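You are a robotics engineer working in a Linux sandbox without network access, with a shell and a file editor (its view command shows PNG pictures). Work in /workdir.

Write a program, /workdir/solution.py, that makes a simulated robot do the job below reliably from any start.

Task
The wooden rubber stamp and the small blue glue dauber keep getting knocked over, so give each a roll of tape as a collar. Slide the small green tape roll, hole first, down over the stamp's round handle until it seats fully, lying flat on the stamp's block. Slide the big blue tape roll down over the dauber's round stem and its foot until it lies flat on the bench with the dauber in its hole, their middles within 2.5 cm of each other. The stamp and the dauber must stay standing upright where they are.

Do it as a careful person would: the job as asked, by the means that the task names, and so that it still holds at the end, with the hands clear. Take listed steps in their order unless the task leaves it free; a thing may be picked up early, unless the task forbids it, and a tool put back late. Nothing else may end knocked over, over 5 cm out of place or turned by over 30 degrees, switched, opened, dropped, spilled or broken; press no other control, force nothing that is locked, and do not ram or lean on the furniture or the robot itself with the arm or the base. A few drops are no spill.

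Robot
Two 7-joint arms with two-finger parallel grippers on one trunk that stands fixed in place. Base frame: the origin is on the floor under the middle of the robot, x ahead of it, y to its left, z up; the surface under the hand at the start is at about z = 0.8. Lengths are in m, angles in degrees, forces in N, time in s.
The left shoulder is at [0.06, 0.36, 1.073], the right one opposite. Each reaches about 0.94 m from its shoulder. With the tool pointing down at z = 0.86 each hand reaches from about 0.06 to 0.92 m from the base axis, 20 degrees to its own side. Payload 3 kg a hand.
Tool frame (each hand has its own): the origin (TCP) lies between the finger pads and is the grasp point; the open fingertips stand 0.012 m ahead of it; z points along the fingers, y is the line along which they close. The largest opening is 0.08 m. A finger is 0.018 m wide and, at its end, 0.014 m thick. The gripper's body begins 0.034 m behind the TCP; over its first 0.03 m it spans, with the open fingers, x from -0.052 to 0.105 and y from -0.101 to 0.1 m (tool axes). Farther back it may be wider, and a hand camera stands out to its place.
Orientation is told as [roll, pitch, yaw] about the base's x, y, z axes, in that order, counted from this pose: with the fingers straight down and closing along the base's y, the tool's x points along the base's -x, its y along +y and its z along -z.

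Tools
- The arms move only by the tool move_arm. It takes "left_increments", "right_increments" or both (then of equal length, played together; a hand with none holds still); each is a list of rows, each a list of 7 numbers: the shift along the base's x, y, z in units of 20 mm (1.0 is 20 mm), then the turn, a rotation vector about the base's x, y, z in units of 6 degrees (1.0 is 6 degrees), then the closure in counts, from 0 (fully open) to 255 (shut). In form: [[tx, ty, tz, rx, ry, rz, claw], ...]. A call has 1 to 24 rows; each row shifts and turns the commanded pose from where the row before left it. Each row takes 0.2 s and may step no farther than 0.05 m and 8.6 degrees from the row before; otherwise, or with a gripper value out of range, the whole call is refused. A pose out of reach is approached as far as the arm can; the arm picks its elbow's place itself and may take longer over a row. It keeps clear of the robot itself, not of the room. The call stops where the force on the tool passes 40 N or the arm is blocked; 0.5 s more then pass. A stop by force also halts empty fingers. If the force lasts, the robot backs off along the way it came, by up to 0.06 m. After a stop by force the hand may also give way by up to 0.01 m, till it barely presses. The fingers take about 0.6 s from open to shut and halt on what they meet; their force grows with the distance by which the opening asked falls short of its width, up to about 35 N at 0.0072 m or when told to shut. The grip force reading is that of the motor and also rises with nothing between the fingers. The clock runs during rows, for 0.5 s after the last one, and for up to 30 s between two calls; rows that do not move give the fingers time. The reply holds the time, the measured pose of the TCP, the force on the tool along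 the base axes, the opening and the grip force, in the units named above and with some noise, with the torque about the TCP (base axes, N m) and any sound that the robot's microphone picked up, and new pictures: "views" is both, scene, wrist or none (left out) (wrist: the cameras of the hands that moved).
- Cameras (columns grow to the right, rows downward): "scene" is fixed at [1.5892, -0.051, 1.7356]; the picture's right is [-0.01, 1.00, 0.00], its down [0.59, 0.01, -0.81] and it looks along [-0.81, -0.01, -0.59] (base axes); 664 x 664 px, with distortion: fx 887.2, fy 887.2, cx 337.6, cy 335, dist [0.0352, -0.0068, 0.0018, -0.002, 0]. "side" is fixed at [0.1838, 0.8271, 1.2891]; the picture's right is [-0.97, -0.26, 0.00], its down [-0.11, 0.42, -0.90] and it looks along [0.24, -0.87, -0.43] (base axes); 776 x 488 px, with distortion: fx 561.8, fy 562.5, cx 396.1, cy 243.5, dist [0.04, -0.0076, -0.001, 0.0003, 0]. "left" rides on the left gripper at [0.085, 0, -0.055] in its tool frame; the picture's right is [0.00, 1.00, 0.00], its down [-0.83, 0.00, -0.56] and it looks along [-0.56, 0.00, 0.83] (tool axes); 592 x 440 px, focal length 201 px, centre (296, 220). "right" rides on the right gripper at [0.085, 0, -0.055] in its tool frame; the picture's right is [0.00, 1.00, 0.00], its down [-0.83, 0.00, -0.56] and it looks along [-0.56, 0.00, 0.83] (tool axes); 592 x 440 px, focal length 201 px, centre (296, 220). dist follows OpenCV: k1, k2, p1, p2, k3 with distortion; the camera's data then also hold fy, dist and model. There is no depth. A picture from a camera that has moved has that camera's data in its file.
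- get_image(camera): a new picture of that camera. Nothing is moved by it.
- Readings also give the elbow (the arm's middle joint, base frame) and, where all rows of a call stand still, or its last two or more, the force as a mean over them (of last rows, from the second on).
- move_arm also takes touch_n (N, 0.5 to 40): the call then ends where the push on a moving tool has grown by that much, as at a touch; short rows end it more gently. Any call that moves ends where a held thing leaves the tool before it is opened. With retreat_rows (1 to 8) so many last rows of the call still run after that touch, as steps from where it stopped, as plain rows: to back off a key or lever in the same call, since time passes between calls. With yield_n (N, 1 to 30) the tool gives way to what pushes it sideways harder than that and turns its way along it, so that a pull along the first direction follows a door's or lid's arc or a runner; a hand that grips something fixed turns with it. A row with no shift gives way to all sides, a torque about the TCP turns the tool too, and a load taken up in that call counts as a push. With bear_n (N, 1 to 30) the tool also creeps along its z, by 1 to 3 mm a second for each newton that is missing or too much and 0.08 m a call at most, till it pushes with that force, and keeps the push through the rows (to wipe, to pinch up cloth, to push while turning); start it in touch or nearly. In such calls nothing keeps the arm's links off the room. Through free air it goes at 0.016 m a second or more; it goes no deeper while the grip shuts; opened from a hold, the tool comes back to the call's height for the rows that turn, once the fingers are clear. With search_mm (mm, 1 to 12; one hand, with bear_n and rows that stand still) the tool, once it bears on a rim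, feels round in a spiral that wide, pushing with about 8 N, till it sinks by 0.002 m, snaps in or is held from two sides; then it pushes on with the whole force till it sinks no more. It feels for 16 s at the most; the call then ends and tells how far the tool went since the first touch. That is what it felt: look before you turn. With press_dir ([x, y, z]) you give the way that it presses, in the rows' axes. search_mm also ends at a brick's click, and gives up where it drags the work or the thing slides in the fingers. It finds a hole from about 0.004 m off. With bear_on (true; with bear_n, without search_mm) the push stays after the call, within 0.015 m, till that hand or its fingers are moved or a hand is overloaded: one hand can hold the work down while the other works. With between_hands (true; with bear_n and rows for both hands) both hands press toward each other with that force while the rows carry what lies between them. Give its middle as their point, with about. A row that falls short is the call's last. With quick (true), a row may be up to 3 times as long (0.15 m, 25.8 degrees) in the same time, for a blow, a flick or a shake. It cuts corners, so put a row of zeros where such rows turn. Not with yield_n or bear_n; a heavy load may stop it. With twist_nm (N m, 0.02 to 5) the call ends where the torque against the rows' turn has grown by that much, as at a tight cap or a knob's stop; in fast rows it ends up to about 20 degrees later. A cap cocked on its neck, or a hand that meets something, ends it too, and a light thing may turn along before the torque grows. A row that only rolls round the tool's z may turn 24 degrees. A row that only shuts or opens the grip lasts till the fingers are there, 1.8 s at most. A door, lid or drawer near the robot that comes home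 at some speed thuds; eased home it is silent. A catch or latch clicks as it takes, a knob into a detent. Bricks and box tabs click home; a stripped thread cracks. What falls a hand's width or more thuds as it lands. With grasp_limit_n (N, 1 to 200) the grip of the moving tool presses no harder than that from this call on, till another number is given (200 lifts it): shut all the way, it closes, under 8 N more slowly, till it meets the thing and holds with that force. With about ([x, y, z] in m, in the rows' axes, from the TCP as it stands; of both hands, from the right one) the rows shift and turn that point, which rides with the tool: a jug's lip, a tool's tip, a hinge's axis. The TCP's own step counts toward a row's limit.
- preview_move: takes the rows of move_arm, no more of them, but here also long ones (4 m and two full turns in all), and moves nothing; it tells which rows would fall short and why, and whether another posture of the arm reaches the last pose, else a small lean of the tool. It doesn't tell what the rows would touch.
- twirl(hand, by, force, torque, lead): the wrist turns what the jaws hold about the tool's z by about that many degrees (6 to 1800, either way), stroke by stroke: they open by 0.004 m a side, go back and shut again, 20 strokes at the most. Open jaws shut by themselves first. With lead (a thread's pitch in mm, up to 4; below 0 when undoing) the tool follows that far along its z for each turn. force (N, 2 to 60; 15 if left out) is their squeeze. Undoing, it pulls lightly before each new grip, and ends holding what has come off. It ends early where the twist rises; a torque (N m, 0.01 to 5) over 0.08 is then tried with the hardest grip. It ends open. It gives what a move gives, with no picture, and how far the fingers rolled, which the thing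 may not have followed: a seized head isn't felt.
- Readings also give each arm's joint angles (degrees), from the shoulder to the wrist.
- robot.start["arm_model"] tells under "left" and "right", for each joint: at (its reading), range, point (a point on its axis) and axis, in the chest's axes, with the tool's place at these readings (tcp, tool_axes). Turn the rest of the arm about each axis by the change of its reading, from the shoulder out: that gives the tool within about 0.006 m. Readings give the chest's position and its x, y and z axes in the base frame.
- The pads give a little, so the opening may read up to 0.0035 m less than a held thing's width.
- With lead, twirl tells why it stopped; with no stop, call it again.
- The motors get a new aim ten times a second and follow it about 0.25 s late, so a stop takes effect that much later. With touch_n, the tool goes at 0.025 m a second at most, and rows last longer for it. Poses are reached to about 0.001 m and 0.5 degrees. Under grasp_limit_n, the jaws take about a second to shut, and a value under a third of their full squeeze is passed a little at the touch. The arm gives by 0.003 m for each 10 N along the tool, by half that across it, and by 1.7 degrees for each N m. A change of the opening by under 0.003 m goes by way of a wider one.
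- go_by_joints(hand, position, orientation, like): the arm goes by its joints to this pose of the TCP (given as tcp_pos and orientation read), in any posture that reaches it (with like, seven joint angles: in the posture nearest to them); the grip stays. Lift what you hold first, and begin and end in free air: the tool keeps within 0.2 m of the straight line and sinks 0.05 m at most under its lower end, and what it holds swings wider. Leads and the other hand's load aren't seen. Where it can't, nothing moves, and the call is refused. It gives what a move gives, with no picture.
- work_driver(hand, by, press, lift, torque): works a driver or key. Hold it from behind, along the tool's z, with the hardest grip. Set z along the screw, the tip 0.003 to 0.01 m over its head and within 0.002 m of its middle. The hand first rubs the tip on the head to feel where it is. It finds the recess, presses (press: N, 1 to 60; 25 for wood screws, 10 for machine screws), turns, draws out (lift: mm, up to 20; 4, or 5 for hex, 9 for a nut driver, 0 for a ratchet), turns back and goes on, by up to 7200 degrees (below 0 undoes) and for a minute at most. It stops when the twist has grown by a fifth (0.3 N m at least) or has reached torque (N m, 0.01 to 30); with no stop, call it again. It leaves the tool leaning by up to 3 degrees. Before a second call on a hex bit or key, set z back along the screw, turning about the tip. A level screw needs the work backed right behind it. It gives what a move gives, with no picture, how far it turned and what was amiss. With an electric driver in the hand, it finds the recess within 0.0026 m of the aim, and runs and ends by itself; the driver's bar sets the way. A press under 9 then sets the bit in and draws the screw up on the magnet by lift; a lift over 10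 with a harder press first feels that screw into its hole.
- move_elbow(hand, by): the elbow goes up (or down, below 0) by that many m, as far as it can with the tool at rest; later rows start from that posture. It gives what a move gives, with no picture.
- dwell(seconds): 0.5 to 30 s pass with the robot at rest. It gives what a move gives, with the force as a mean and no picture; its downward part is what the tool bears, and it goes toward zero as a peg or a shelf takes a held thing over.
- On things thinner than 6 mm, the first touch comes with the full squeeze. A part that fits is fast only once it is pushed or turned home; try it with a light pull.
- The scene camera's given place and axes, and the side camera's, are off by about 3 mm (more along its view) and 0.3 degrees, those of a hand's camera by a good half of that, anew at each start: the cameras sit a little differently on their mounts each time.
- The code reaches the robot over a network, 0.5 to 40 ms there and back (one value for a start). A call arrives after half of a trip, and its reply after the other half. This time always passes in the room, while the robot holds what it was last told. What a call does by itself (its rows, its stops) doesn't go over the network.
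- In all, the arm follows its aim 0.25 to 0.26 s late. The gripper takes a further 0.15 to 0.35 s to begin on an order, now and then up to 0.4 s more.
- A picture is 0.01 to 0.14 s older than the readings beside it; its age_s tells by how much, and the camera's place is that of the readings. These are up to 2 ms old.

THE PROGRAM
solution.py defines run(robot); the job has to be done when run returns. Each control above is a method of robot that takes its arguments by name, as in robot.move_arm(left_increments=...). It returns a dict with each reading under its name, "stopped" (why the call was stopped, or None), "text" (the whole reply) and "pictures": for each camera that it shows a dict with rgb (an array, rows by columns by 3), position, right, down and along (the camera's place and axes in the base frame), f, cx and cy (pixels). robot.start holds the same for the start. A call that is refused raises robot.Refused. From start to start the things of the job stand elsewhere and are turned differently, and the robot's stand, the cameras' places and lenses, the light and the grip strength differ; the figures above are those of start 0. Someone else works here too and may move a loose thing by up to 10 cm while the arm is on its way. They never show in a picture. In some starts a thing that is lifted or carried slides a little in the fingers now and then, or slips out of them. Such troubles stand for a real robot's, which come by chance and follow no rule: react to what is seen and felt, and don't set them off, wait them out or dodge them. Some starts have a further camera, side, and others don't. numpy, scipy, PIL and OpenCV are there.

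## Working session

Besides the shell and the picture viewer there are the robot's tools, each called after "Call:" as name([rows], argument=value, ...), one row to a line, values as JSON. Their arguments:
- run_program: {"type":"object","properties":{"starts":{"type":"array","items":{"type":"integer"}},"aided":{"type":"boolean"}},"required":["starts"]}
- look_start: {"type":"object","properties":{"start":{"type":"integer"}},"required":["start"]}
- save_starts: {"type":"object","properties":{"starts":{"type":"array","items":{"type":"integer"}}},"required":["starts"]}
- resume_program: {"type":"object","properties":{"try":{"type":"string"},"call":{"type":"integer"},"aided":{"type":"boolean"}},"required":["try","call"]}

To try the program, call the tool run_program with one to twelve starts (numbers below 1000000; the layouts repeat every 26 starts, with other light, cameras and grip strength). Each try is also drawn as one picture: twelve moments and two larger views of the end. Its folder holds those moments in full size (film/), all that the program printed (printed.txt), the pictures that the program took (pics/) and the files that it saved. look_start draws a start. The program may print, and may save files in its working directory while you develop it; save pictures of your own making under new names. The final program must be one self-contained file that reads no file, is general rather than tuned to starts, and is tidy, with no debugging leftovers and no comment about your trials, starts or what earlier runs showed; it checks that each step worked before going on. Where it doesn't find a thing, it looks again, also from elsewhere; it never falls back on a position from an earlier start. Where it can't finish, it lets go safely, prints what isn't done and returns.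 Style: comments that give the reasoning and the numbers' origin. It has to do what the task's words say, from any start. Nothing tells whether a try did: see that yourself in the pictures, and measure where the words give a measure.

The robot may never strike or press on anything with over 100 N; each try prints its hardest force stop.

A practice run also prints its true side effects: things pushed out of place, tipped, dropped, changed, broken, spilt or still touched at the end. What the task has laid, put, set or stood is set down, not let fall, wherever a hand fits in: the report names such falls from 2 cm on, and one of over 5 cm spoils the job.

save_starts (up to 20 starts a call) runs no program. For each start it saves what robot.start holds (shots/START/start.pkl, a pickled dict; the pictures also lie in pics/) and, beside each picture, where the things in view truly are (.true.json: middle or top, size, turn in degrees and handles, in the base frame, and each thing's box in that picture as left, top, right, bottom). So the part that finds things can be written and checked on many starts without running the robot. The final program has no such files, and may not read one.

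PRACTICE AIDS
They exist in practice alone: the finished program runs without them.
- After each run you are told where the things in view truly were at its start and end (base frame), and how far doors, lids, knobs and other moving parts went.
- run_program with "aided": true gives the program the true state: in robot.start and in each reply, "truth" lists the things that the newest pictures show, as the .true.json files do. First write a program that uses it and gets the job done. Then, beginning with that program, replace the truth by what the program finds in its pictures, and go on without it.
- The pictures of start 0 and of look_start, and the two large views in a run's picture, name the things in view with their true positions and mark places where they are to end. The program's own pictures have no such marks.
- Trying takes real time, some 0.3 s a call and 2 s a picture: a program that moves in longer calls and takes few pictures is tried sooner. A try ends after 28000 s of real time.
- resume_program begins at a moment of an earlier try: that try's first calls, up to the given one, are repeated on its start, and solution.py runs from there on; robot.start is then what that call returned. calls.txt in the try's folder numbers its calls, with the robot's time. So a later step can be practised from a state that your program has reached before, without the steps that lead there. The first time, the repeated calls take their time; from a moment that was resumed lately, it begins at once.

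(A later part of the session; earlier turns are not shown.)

Call:
run_program(starts=[212,213,214,215,216,217,218,219,220,221,222,228])

```text
start 212: the program ran to its end; ended at 95 s after 62 calls; force stops 0; side effects: none; picture: runs/025_start212/film.png
truly, at the start (base frame, m): insulating tape middle [0.378, -0.161, 0.809], turned 15.0 degrees; rubber stamp middle [0.479, -0.199, 0.839], turned -78.0 degrees; masking tape middle [0.396, 0.152, 0.812], turned 95.0 degrees; steel bench top top [0.738, -0.025, 0.8], turned -90.0 degrees; cork pad middle [0.665, 0.196, 0.811], turned -90.0 degrees; cork pad middle [0.666, 0.194, 0.808], turned -93.0 degrees; cork pad middle [0.665, 0.197, 0.805], turned -88.0 degrees; green cork tray middle [0.665, 0.196, 0.809], turned -90.0 degrees; pine blank middle [0.669, 0.043, 0.834], turned -89.0 degrees; pine blank middle [0.67, 0.045, 0.822], turned -91.0 degrees; pine blank middle [0.67, 0.043, 0.81], turned -88.0 degrees; grooved pine coaster middle [0.655, 0.336, 0.806], turned -82.0 degrees; press platen middle [0.751, -0.393, 0.946], slid to -0.0 (shut 0.0, open 0.07); blue parts box middle [0.67, -0.014, 0.822], turned -90.0 degrees; clamp pad middle [0.627, -0.484, 0.83], slid to -0.0 (shut 0.0, open 0.03); pine blank middle [0.672, -0.072, 0.834], turned -88.0 degrees
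truly, at the end (base frame, m): insulating tape middle [0.48, -0.199, 0.826], turned 22.0 degrees; rubber stamp middle [0.479, -0.199, 0.839], turned -78.0 degrees; masking tape middle [0.375, -0.012, 0.812], turned 127.0 degrees
truly, parts that move: press platen slides from 0 (shut) to 70 (open) mm: -0 at the start, -0 to -0 on the way, -0 at the end; clamp pad slides from 0 (shut) to 30 (open) mm: -0 at the start, -0 to -0 on the way, -0 at the end; fittings drawer slides from 0 (shut) to 340 (open) mm: 0 at the start, 0 to 0 on the way, 0 at the end; tools drawer slides from 0 (shut) to 340 (open) mm: 0 at the start, 0 to 0 on the way, 0 at the end
Done: the green tape roll around the rubber stamp.
Done: the blue tape roll around the glue dauber.

start 213: the program ran to its end; ended at 110 s after 71 calls; force stops 0; side effects: none; picture: runs/025_start213/film.png
truly, at the start (base frame, m): insulating tape middle [0.447, -0.334, 0.809], turned 141.0 degrees; rubber stamp middle [0.631, -0.039, 0.839], turned 93.0 degrees; masking tape middle [0.567, 0.306, 0.812], turned 87.0 degrees; steel bench top top [0.838, -0.025, 0.8], turned -90.0 degrees; grooved pine coaster middle [0.755, 0.338, 0.806], turned -82.0 degrees; cork pad middle [0.765, 0.198, 0.811], turned -90.0 degrees; cork pad middle [0.766, 0.196, 0.808], turned -93.0 degrees; cork pad middle [0.765, 0.199, 0.805], turned -88.0 degrees; green cork tray middle [0.765, 0.198, 0.809], turned -90.0 degrees; blue glue dauber middle [0.473, 0.036, 0.826], turned -90.0 degrees; grooved pine coaster middle [0.75, 0.473, 0.806], turned -96.0 degrees; pine blank middle [0.769, 0.045, 0.834], turned -89.0 degrees; pine blank middle [0.77, 0.047, 0.822], turned -91.0 degrees; sanding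 block middle [0.89, 0.323, 0.815], turned -80.0 degrees; pine blank middle [0.772, -0.07, 0.834], turned -88.0 degrees; pine blank middle [0.77, 0.045, 0.81], turned -88.0 degrees
truly, at the end (base frame, m): insulating tape middle [0.63, -0.038, 0.826], turned -49.0 degrees; rubber stamp middle [0.631, -0.039, 0.839], turned 93.0 degrees; masking tape middle [0.469, 0.041, 0.812], turned -11.0 degrees; steel bench top top [0.838, -0.025, 0.8], turned -90.0 degrees
truly, parts that move: press platen slides from 0 (shut) to 70 (open) mm: -0 at the start, -0 to -0 on the way, -0 at the end; fittings drawer slides from 0 (shut) to 340 (open) mm: 0 at the start, 0 to 0 on the way, 0 at the end; clamp pad slides from 0 (shut) to 30 (open) mm: -0 at the start, -0 to -0 on the way, -0 at the end; packing drawer slides from 0 (shut) to 340 (open) mm: 0 at the start, 0 to 0 on the way, 0 at the end; transfer pusher slides from 0 (shut) to 122 (open) mm: -0 at the start, -0 to -0 on the way, -0 at the end; tools drawer slides from 0 (shut) to 340 (open) mm: 0 at the start, 0 to 0 on the way, 0 at the end; stock drawer slides from 0 (shut) to 340 (open) mm: 0 at the start, 0 to 0 on the way, 0 at the end
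Setback: the green tape roll is not where it was seen.
Done: the green tape roll around the rubber stamp.
Done: the blue tape roll around the glue dauber.

start 214: the program ran to its end; ended at 206 s after 128 calls; force stops 0; side effects: none; picture: runs/025_start214/film.png
truly, at the start (base frame, m): insulating tape middle [0.475, -0.388, 0.809], turned -115.0 degrees; rubber stamp middle [0.586, -0.37, 0.839], turned -17.0 degrees; masking tape middle [0.446, 0.271, 0.812], turned -109.0 degrees; steel bench top top [0.788, 0.025, 0.8], turned -90.0 degrees; blue glue dauber middle [0.493, 0.076, 0.826], turned -90.0 degrees; pine blank middle [0.719, 0.041, 0.834], turned -89.0 degrees; pine blank middle [0.72, 0.043, 0.822], turned -91.0 degrees; pine blank middle [0.72, 0.041, 0.81], turned -88.0 degrees; cork pad middle [0.715, 0.194, 0.811], turned -90.0 degrees; cork pad middle [0.716, 0.192, 0.808], turned -93.0 degrees; cork pad middle [0.715, 0.195, 0.805], turned -88.0 degrees; press platen middle [0.801, -0.343, 0.946], slid to -0.0 (shut 0.0, open 0.07); green cork tray middle [0.715, 0.194, 0.809], turned -90.0 degrees; blue parts box middle [0.72, -0.016, 0.822], turned -90.0 degrees; clamp pad middle [0.677, -0.434, 0.83], slid to -0.0 (shut 0.0, open 0.03); pine blank middle [0.722, -0.074, 0.834], turned -88.0 degrees
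truly, at the end (base frame, m): insulating tape middle [0.586, -0.37, 0.826], turned 138.0 degrees; rubber stamp middle [0.586, -0.37, 0.839], turned -17.0 degrees; masking tape middle [0.498, 0.081, 0.812], turned -95.0 degrees; steel bench top top [0.788, 0.025, 0.8], turned -90.0 degrees
truly, parts that move: press platen slides from 0 (shut) to 70 (open) mm: -0 at the start, -0 to -0 on the way, -0 at the end; clamp pad slides from 0 (shut) to 30 (open) mm: -0 at the start, -0 to -0 on the way, -0 at the end; transfer pusher slides from 0 (shut) to 122 (open) mm: -0 at the start, -0 to -0 on the way, -0 at the end; fittings drawer slides from 0 (shut) to 340 (open) mm: 0 at the start, 0 to 0 on the way, 0 at the end; packing drawer slides from 0 (shut) to 340 (open) mm: 0 at the start, 0 to 0 on the way, 0 at the end; tools drawer slides from 0 (shut) to 340 (open) mm: 0 at the start, 0 to 0 on the way, 0 at the end; stock drawer slides from 0 (shut) to 340 (open) mm: 0 at the start, 0 to 0 on the way, 0 at the end
Setback: the green tape roll is not where it was seen.
Setback: the green tape roll has slipped out of the fingers.
Setback: the green tape roll has slipped out of the fingers.
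Setback: the blue tape roll has slipped out of the fingers.
Done: the green tape roll around the rubber stamp.
Done: the blue tape roll around the glue dauber.

start 215: the program ran to its end; ended at 95 s after 60 calls; force stops 0; side effects: none; picture: runs/025_start215/film.png
truly, at the start (base frame, m): insulating tape middle [0.552, -0.466, 0.809], turned -170.0 degrees; rubber stamp middle [0.549, -0.248, 0.839], turned -73.0 degrees; masking tape middle [0.458, 0.161, 0.812], turned 4.0 degrees; steel bench top top [0.738, -0.025, 0.8], turned -90.0 degrees; blue glue dauber middle [0.517, -0.035, 0.826], turned -90.0 degrees; press platen middle [0.751, -0.393, 0.946], slid to -0.0 (shut 0.0, open 0.07); clamp pad middle [0.627, -0.484, 0.83], slid to -0.0 (shut 0.0, open 0.03); pine blank middle [0.669, 0.028, 0.834], turned -89.0 degrees; pine blank middle [0.67, 0.03, 0.822], turned -91.0 degrees; pine blank middle [0.67, 0.028, 0.81], turned -88.0 degrees; blue parts box middle [0.67, -0.029, 0.822], turned -90.0 degrees; pine blank middle [0.672, -0.087, 0.834], turned -88.0 degrees; pine blank middle [0.671, -0.087, 0.822], turned -88.0 degrees; pine blank middle [0.672, -0.087, 0.81], turned -90.0 degrees; cork pad middle [0.665, 0.181, 0.811], turned -90.0 degrees; cork pad middle [0.666, 0.179, 0.808], turned -93.0 degrees
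truly, at the end (base frame, m): insulating tape middle [0.553, -0.246, 0.826], turned 168.0 degrees; rubber stamp middle [0.549, -0.249, 0.839], turned -73.0 degrees; masking tape middle [0.509, -0.034, 0.812], turned 25.0 degrees; steel bench top top [0.738, -0.025, 0.8], turned -90.0 degrees
truly, parts that move: press platen slides from 0 (shut) to 70 (open) mm: -0 at the start, -0 to -0 on the way, -0 at the end; clamp pad slides from 0 (shut) to 30 (open) mm: -0 at the start, -0 to -0 on the way, -0 at the end; fittings drawer slides from 0 (shut) to 340 (open) mm: 0 at the start, 0 to 0 on the way, 0 at the end; transfer pusher slides from 0 (shut) to 122 (open) mm: -0 at the start, -0 to -0 on the way, -0 at the end; packing drawer slides from 0 (shut) to 340 (open) mm: 0 at the start, 0 to 0 on the way, 0 at the end; tools drawer slides from 0 (shut) to 340 (open) mm: 0 at the start, 0 to 0 on the way, 0 at the end; stock drawer slides from 0 (shut) to 340 (open) mm: 0 at the start, 0 to 0 on the way, 0 at the end
Done: the green tape roll around the rubber stamp.
Done: the blue tape roll around the glue dauber.

start 216: the program ran to its end; ended at 110 s after 62 calls; force stops 0; side effects: none; picture: runs/025_start216/film.png
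truly, at the start (base frame, m): insulating tape middle [0.451, -0.252, 0.809], turned -36.0 degrees; rubber stamp middle [0.597, -0.319, 0.839], turned 17.0 degrees; masking tape middle [0.493, 0.402, 0.812], turned -87.0 degrees; steel bench top top [0.788, 0.025, 0.8], turned -90.0 degrees; press platen middle [0.801, -0.343, 0.946], slid to -0.0 (shut 0.0, open 0.07); clamp pad middle [0.677, -0.434, 0.83], slid to -0.0 (shut 0.0, open 0.03); pine blank middle [0.719, 0.088, 0.834], turned -89.0 degrees; pine blank middle [0.72, 0.09, 0.822], turned -91.0 degrees; pine blank middle [0.72, 0.088, 0.81], turned -88.0 degrees; grooved pine coaster middle [0.819, -0.465, 0.864], turned -90.0 degrees; blue parts box middle [0.72, 0.031, 0.822], turned -90.0 degrees; pine blank middle [0.722, -0.027, 0.834], turned -88.0 degrees; pine blank middle [0.721, -0.027, 0.822], turned -88.0 degrees; cork pad middle [0.715, 0.241, 0.811], turned -90.0 degrees; cork pad middle [0.716, 0.239, 0.808], turned -93.0 degrees; cork pad middle [0.715, 0.242, 0.805], turned -88.0 degrees
truly, at the end (base frame, m): insulating tape middle [0.596, -0.319, 0.826], turned 51.0 degrees; rubber stamp middle [0.597, -0.319, 0.839], turned 17.0 degrees; masking tape middle [0.445, -0.056, 0.812], turned -157.0 degrees; steel bench top top [0.788, 0.025, 0.8], turned -90.0 degrees
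truly, parts that move: press platen slides from 0 (shut) to 70 (open) mm: -0 at the start, -0 to -0 on the way, -0 at the end; clamp pad slides from 0 (shut) to 30 (open) mm: -0 at the start, -0 to -0 on the way, -0 at the end; fittings drawer slides from 0 (shut) to 340 (open) mm: 0 at the start, 0 to 0 on the way, 0 at the end; transfer pusher slides from 0 (shut) to 122 (open) mm: -0 at the start, -0 to -0 on the way, -0 at the end; packing drawer slides from 0 (shut) to 340 (open) mm: 0 at the start, 0 to 0 on the way, 0 at the end; tools drawer slides from 0 (shut) to 340 (open) mm: 0 at the start, 0 to 0 on the way, 0 at the end; stock drawer slides from 0 (shut) to 340 (open) mm: 0 at the start, 0 to 0 on the way, 0 at the end
Done: the green tape roll around the rubber stamp.
Done: the blue tape roll around the glue dauber.

start 217: the program ran to its end; ended at 104 s after 59 calls; force stops 0; side effects: none; picture: runs/025_start217/film.png
truly, at the start (base frame, m): insulating tape middle [0.554, -0.33, 0.809], turned 44.0 degrees; rubber stamp middle [0.796, -0.082, 0.839], turned 60.0 degrees; masking tape middle [0.363, 0.374, 0.812], turned 11.0 degrees; steel bench top top [0.738, -0.025, 0.8], turned -90.0 degrees; blue glue dauber middle [0.422, 0.176, 0.826], turned -90.0 degrees; pine blank middle [0.672, -0.082, 0.834], turned -88.0 degrees; pine blank middle [0.671, -0.082, 0.822], turned -88.0 degrees; pine blank middle [0.672, -0.082, 0.81], turned -90.0 degrees; blue parts box middle [0.67, -0.024, 0.822], turned -90.0 degrees; grooved pine coaster middle [0.655, 0.326, 0.806], turned -82.0 degrees; press platen middle [0.751, -0.393, 0.946], slid to -0.0 (shut 0.0, open 0.07); cork pad middle [0.665, 0.186, 0.811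], turned -90.0 degrees; pine blank middle [0.669, 0.033, 0.834], turned -89.0 degrees; cork pad middle [0.666, 0.184, 0.808], turned -93.0 degrees; cork pad middle [0.665, 0.187, 0.805], turned -88.0 degrees; green cork tray middle [0.665, 0.186, 0.809], turned -90.0 degrees
truly, at the end (base frame, m): insulating tape middle [0.795, -0.082, 0.826], turned 95.0 degrees; rubber stamp middle [0.796, -0.082, 0.839], turned 60.0 degrees; masking tape middle [0.415, 0.177, 0.812], turned -87.0 degrees; steel bench top top [0.738, -0.025, 0.8], turned -90.0 degrees
truly, parts that move: press platen slides from 0 (shut) to 70 (open) mm: -0 at the start, -0 to -0 on the way, -0 at the end; clamp pad slides from 0 (shut) to 30 (open) mm: -0 at the start, -0 to -0 on the way, -0 at the end; black vacuum lever turns from -25 (shut) to 25 (open) degrees: -25 at the start, -25 to -25 on the way, -25 at the end; fittings drawer slides from 0 (shut) to 340 (open) mm: 0 at the start, 0 to 0 on the way, 0 at the end; transfer pusher slides from 0 (shut) to 122 (open) mm: -0 at the start, -0 to -0 on the way, -0 at the end; packing drawer slides from 0 (shut) to 340 (open) mm: 0 at the start, 0 to 0 on the way, 0 at the end; yellow clamp lever turns from -25 (shut) to 25 (open) degrees: -25 at the start, -25 to -25 on the way, -25 at the end; red press lever turns from -25 (shut) to 25 (open) degrees: -25 at the start, -25 to -25 on the way, -25 at the end
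Done: the green tape roll around the rubber stamp.
Done: the blue tape roll around the glue dauber.

start 218: the program ran to its end; ended at 98 s after 60 calls; force stops 0; side effects: none; picture: runs/025_start218/film.png
truly, at the start (base frame, m): insulating tape middle [0.42, -0.071, 0.809], turned -171.0 degrees; rubber stamp middle [0.666, -0.23, 0.839], turned 50.0 degrees; masking tape middle [0.436, 0.161, 0.812], turned 120.0 degrees; steel bench top top [0.788, 0.025, 0.8], turned -90.0 degrees; blue glue dauber middle [0.499, -0.109, 0.826], turned -90.0 degrees; pine blank middle [0.719, 0.046, 0.834], turned -89.0 degrees; cork pad middle [0.715, 0.199, 0.811], turned -90.0 degrees; cork pad middle [0.716, 0.197, 0.808], turned -93.0 degrees; cork pad middle [0.715, 0.2, 0.805], turned -88.0 degrees; green cork tray middle [0.715, 0.199, 0.809], turned -90.0 degrees; pine blank middle [0.72, 0.048, 0.822], turned -91.0 degrees; pine blank middle [0.72, 0.046, 0.81], turned -88.0 degrees; clamp pad middle [0.677, -0.434, 0.83], slid to -0.0 (shut 0.0, open 0.03); blue parts box middle [0.72, -0.011, 0.822], turned -90.0 degrees; grooved pine coaster middle [0.705, 0.339, 0.806], turned -82.0 degrees; press platen middle [0.801, -0.343, 0.946], slid to -0.0 (shut 0.0, open 0.07)
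truly, at the end (base frame, m): insulating tape middle [0.666, -0.231, 0.826], turned -160.0 degrees; rubber stamp middle [0.666, -0.23, 0.839], turned 50.0 degrees; masking tape middle [0.491, -0.109, 0.812], turned 24.0 degrees; steel bench top top [0.788, 0.025, 0.8], turned -90.0 degrees
truly, parts that move: clamp pad slides from 0 (shut) to 30 (open) mm: -0 at the start, -0 to -0 on the way, -0 at the end; press platen slides from 0 (shut) to 70 (open) mm: -0 at the start, -0 to -0 on the way, -0 at the end; fittings drawer slides from 0 (shut) to 340 (open) mm: 0 at the start, 0 to 0 on the way, 0 at the end; packing drawer slides from 0 (shut) to 340 (open) mm: 0 at the start, 0 to 0 on the way, 0 at the end; tools drawer slides from 0 (shut) to 340 (open) mm: 0 at the start, 0 to 0 on the way, 0 at the end
Done: the green tape roll around the rubber stamp.
Done: the blue tape roll around the glue dauber.

start 219: the program ran to its end; ended at 193 s after 139 calls; force stops 0; side effects: none; picture: runs/025_start219/film.png
truly, at the start (base frame, m): insulating tape middle [0.275, -0.241, 0.809], turned 127.0 degrees; rubber stamp middle [0.756, -0.104, 0.839], turned -90.0 degrees; masking tape middle [0.31, 0.183, 0.812], turned 4.0 degrees; steel bench top top [0.638, 0.075, 0.8], turned -90.0 degrees; press platen middle [0.651, -0.293, 0.946], slid to -0.0 (shut 0.0, open 0.07); cork pad middle [0.565, 0.297, 0.811], turned -90.0 degrees; cork pad middle [0.566, 0.295, 0.808], turned -93.0 degrees; cork pad middle [0.565, 0.298, 0.805], turned -88.0 degrees; green cork tray middle [0.565, 0.297, 0.809], turned -90.0 degrees; pine blank middle [0.572, 0.029, 0.834], turned -88.0 degrees; blue glue dauber middle [0.403, 0.226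, 0.826], turned -90.0 degrees; pine blank middle [0.571, 0.029, 0.822], turned -88.0 degrees; pine blank middle [0.569, 0.144, 0.834], turned -89.0 degrees; clamp pad middle [0.527, -0.384, 0.83], slid to -0.0 (shut 0.0, open 0.03); pine blank middle [0.572, 0.029, 0.81], turned -90.0 degrees; pine blank middle [0.57, 0.146, 0.822], turned -90.0 degrees
truly, at the end (base frame, m): insulating tape middle [0.757, -0.102, 0.826], turned -152.0 degrees; rubber stamp middle [0.756, -0.104, 0.839], turned -90.0 degrees; masking tape middle [0.406, 0.22, 0.812], turned 90.0 degrees; steel bench top top [0.638, 0.075, 0.8], turned -90.0 degrees; clear acrylic offcut middle [0.444, -0.654, 0.755], turned -108.0 degrees; short grey plastic strip middle [0.52, -0.668, 0.808], turned -90.0 degrees; long grey plastic bar middle [0.52, -0.731, 0.809], turned -90.0 degrees
truly, parts that move: press platen slides from 0 (shut) to 70 (open) mm: -0 at the start, -0 to -0 on the way, -0 at the end; clamp pad slides from 0 (shut) to 30 (open) mm: -0 at the start, -0 to -0 on the way, -0 at the end; green feed lever turns from -25 (shut) to 25 (open) degrees: -25 at the start, -25 to -25 on the way, -25 at the end; fittings drawer slides from 0 (shut) to 340 (open) mm: 0 at the start, 0 to 0 on the way, 0 at the end; packing drawer slides from 0 (shut) to 340 (open) mm: 0 at the start, 0 to 0 on the way, 0 at the end; black vacuum lever turns from -25 (shut) to 25 (open) degrees: -25 at the start, -25 to -25 on the way, -25 at the end; yellow clamp lever turns from -25 (shut) to 25 (open) degrees: -25 at the start, -25 to -25 on the way, -25 at the end; red press lever turns from -25 (shut) to 25 (open) degrees: -25 at the start, -25 to -25 on the way, -25 at the end
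Setback: the green tape roll has slipped out of the fingers.
Setback: the blue tape roll has slipped out of the fingers.
Setback: the blue tape roll has slipped out of the fingers.
Setback: the blue tape roll has slipped out of the fingers.
Done: the green tape roll around the rubber stamp.
Done: the blue tape roll around the glue dauber.

start 220: the program ran to its end; ended at 107 s after 61 calls; force stops 0; side effects: none; picture: runs/025_start220/film.png
truly, at the start (base frame, m): insulating tape middle [0.488, -0.127, 0.809], turned 125.0 degrees; rubber stamp middle [0.616, -0.172, 0.839], turned -168.0 degrees; masking tape middle [0.458, 0.172, 0.812], turned -5.0 degrees; steel bench top top [0.688, -0.025, 0.8], turned -90.0 degrees; press platen middle [0.701, -0.393, 0.946], slid to -0.0 (shut 0.0, open 0.07); cork pad middle [0.615, 0.198, 0.811], turned -90.0 degrees; cork pad middle [0.616, 0.196, 0.808], turned -93.0 degrees; cork pad middle [0.615, 0.199, 0.805], turned -88.0 degrees; green cork tray middle [0.615, 0.198, 0.809], turned -90.0 degrees; pine blank middle [0.619, 0.045, 0.834], turned -89.0 degrees; blue glue dauber middle [0.327, 0.177, 0.826], turned -90.0 degrees; pine blank middle [0.622, -0.07, 0.834], turned -88.0 degrees; pine blank middle [0.62, 0.047, 0.822], turned -91.0 degrees; pine blank middle [0.621, -0.07, 0.822], turned -88.0 degrees; pine blank middle [0.62, 0.045, 0.81], turned -88.0 degrees; grooved pine coaster middle [0.605, 0.338, 0.806], turned -82.0 degrees
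truly, at the end (base frame, m): insulating tape middle [0.616, -0.172, 0.826], turned 48.0 degrees; rubber stamp middle [0.616, -0.172, 0.839], turned -168.0 degrees; masking tape middle [0.334, 0.173, 0.812], turned -87.0 degrees; steel bench top top [0.688, -0.025, 0.8], turned -90.0 degrees
truly, parts that move: press platen slides from 0 (shut) to 70 (open) mm: -0 at the start, -0 to -0 on the way, -0 at the end; black vacuum lever turns from -25 (shut) to 25 (open) degrees: -25 at the start, -25 to -25 on the way, -25 at the end; yellow clamp lever turns from -25 (shut) to 25 (open) degrees: -25 at the start, -25 to -25 on the way, -25 at the end; clamp pad slides from 0 (shut) to 30 (open) mm: -0 at the start, -0 to -0 on the way, -0 at the end; fittings drawer slides from 0 (shut) to 340 (open) mm: 0 at the start, 0 to 0 on the way, 0 at the end; red press lever turns from -25 (shut) to 25 (open) degrees: -25 at the start, -25 to -25 on the way, -25 at the end; tools drawer slides from 0 (shut) to 340 (open) mm: 0 at the start, 0 to 0 on the way, 0 at the end; stock drawer slides from 0 (shut) to 340 (open) mm: 0 at the start, 0 to 0 on the way, 0 at the end
Done: the green tape roll around the rubber stamp.
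Done: the blue tape roll around the glue dauber.

start 221: the program ran to its end; ended at 102 s after 61 calls; force stops 0; side effects: none; picture: runs/025_start221/film.png
truly, at the start (base frame, m): insulating tape middle [0.551, -0.383, 0.809], turned 150.0 degrees; rubber stamp middle [0.49, -0.186, 0.839], turned -172.0 degrees; masking tape middle [0.462, 0.447, 0.812], turned 88.0 degrees; steel bench top top [0.738, -0.025, 0.8], turned -90.0 degrees; grooved pine coaster middle [0.655, 0.335, 0.806], turned -82.0 degrees; cork pad middle [0.665, 0.195, 0.811], turned -90.0 degrees; cork pad middle [0.666, 0.193, 0.808], turned -93.0 degrees; cork pad middle [0.665, 0.196, 0.805], turned -88.0 degrees; green cork tray middle [0.665, 0.195, 0.809], turned -90.0 degrees; grooved pine coaster middle [0.65, 0.47, 0.806], turned -96.0 degrees; sanding block middle [0.79, 0.32, 0.815], turned -80.0 degrees; blue glue dauber middle [0.433, 0.095, 0.826], turned -90.0 degrees; pine blank middle [0.669, 0.042, 0.834], turned -89.0 degrees; beeswax tin middle [0.8, 0.44, 0.813], turned -90.0 degrees; pine blank middle [0.67, 0.044, 0.822], turned -91.0 degrees; pine blank middle [0.67, 0.042, 0.81], turned -88.0 degrees
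truly, at the end (base frame, m): insulating tape middle [0.489, -0.185, 0.826], turned -150.0 degrees; rubber stamp middle [0.49, -0.186, 0.839], turned -172.0 degrees; masking tape middle [0.435, 0.098, 0.812], turned 34.0 degrees; steel bench top top [0.738, -0.025, 0.8], turned -90.0 degrees
truly, parts that move: press platen slides from 0 (shut) to 70 (open) mm: -0 at the start, -0 to -0 on the way, -0 at the end; clamp pad slides from 0 (shut) to 30 (open) mm: -0 at the start, -0 to -0 on the way, -0 at the end; fittings drawer slides from 0 (shut) to 340 (open) mm: 0 at the start, 0 to 0 on the way, 0 at the end; transfer pusher slides from 0 (shut) to 122 (open) mm: -0 at the start, -0 to -0 on the way, -0 at the end; packing drawer slides from 0 (shut) to 340 (open) mm: 0 at the start, 0 to 0 on the way, 0 at the end; tools drawer slides from 0 (shut) to 340 (open) mm: 0 at the start, 0 to 0 on the way, 0 at the end; stock drawer slides from 0 (shut) to 340 (open) mm: 0 at the start, 0 to 0 on the way, 0 at the end
Done: the green tape roll around the rubber stamp.
Done: the blue tape roll around the glue dauber.

start 222: the program ran to its end; ended at 139 s after 93 calls; force stops 0; side effects: none; picture: runs/025_start222/film.png
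truly, at the start (base frame, m): insulating tape middle [0.338, -0.298, 0.809], turned 75.0 degrees; rubber stamp middle [0.599, -0.217, 0.839], turned 11.0 degrees; masking tape middle [0.418, 0.155, 0.812], turned -170.0 degrees; steel bench top top [0.738, 0.025, 0.8], turned -90.0 degrees; press platen middle [0.751, -0.343, 0.946], slid to -0.0 (shut 0.0, open 0.07); clamp pad middle [0.627, -0.434, 0.83], slid to -0.0 (shut 0.0, open 0.03); grooved pine coaster middle [0.769, -0.465, 0.864], turned -90.0 degrees; pine blank middle [0.669, 0.072, 0.834], turned -89.0 degrees; pine blank middle [0.672, -0.043, 0.834], turned -88.0 degrees; pine blank middle [0.67, 0.074, 0.822], turned -91.0 degrees; blue glue dauber middle [0.42, -0.231, 0.826], turned -90.0 degrees; black suction head middle [0.753, -0.595, 0.885], turned -90.0 degrees; pine blank middle [0.671, -0.043, 0.822], turned -88.0 degrees; blue parts box middle [0.67, 0.015, 0.822], turned -90.0 degrees; pine blank middle [0.67, 0.072, 0.81], turned -88.0 degrees; pine blank middle [0.672, -0.043, 0.81], turned -90.0 degrees
truly, at the end (base frame, m): insulating tape middle [0.599, -0.218, 0.826], turned 106.0 degrees; rubber stamp middle [0.599, -0.217, 0.839], turned 11.0 degrees; masking tape middle [0.414, -0.233, 0.812], turned -64.0 degrees; steel bench top top [0.738, 0.025, 0.8], turned -90.0 degrees
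truly, parts that move: press platen slides from 0 (shut) to 70 (open) mm: -0 at the start, -0 to -0 on the way, -0 at the end; clamp pad slides from 0 (shut) to 30 (open) mm: -0 at the start, -0 to -0 on the way, -0 at the end; fittings drawer slides from 0 (shut) to 340 (open) mm: 0 at the start, 0 to 0 on the way, 0 at the end; packing drawer slides from 0 (shut) to 340 (open) mm: 0 at the start, 0 to 0 on the way, 0 at the end
Setback: the blue tape roll has slipped out of the fingers.
Setback: the blue tape roll has slipped out of the fingers.
Done: the green tape roll around the rubber stamp.
Done: the blue tape roll around the glue dauber.

start 228: the program ran to its end; ended at 183 s after 98 calls; force stops 0; side effects: none; picture: runs/025_start228/film.png
truly, at the start (base frame, m): insulating tape middle [0.407, -0.3, 0.809], turned 36.0 degrees; rubber stamp middle [0.787, -0.309, 0.839], turned 81.0 degrees; masking tape middle [0.428, 0.378, 0.812], turned -74.0 degrees; steel bench top top [0.738, -0.075, 0.8], turned -90.0 degrees; blue glue dauber middle [0.481, -0.287, 0.826], turned -90.0 degrees; press platen middle [0.751, -0.443, 0.946], slid to -0.0 (shut 0.0, open 0.07); clamp pad middle [0.627, -0.534, 0.83], slid to -0.0 (shut 0.0, open 0.03); cork pad middle [0.665, 0.144, 0.811], turned -90.0 degrees; cork pad middle [0.666, 0.142, 0.808], turned -93.0 degrees; pine blank middle [0.669, -0.009, 0.834], turned -89.0 degrees; cork pad middle [0.665, 0.145, 0.805], turned -88.0 degrees; green cork tray middle [0.665, 0.144, 0.809], turned -90.0 degrees; pine blank middle [0.67, -0.007, 0.822], turned -90.0 degrees; pine blank middle [0.67, -0.009, 0.81], turned -88.0 degrees; green feed lever middle [0.913, 0.105, 0.883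], turned to -25.0 degrees (shut -25.0, open 25.0); grooved pine coaster middle [0.655, 0.284, 0.806], turned -82.0 degrees
truly, at the end (base frame, m): insulating tape middle [0.784, -0.308, 0.826], turned -2.0 degrees; rubber stamp middle [0.787, -0.309, 0.839], turned 81.0 degrees; masking tape middle [0.488, -0.289, 0.812], turned -9.0 degrees; steel bench top top [0.738, -0.075, 0.8], turned -90.0 degrees
truly, parts that move: press platen slides from 0 (shut) to 70 (open) mm: -0 at the start, -0 to -0 on the way, -0 at the end; clamp pad slides from 0 (shut) to 30 (open) mm: -0 at the start, -0 to -0 on the way, -0 at the end; green feed lever turns from -25 (shut) to 25 (open) degrees: -25 at the start, -25 to -25 on the way, -25 at the end; blue transfer lever turns from -25 (shut) to 25 (open) degrees: -25 at the start, -25 to -25 on the way, -25 at the end; fittings drawer slides from 0 (shut) to 340 (open) mm: 0 at the start, 0 to 0 on the way, 0 at the end; packing drawer slides from 0 (shut) to 340 (open) mm: 0 at the start, 0 to 0 on the way, 0 at the end; black vacuum lever turns from -25 (shut) to 25 (open) degrees: -25 at the start, -25 to -25 on the way, -25 at the end; yellow clamp lever turns from -25 (shut) to 25 (open) degrees: -25 at the start, -25 to -25 on the way, -25 at the end
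Setback: the blue tape roll has slipped out of the fingers.
Done: the green tape roll around the rubber stamp.
Done: the blue tape roll around the glue dauber.
```

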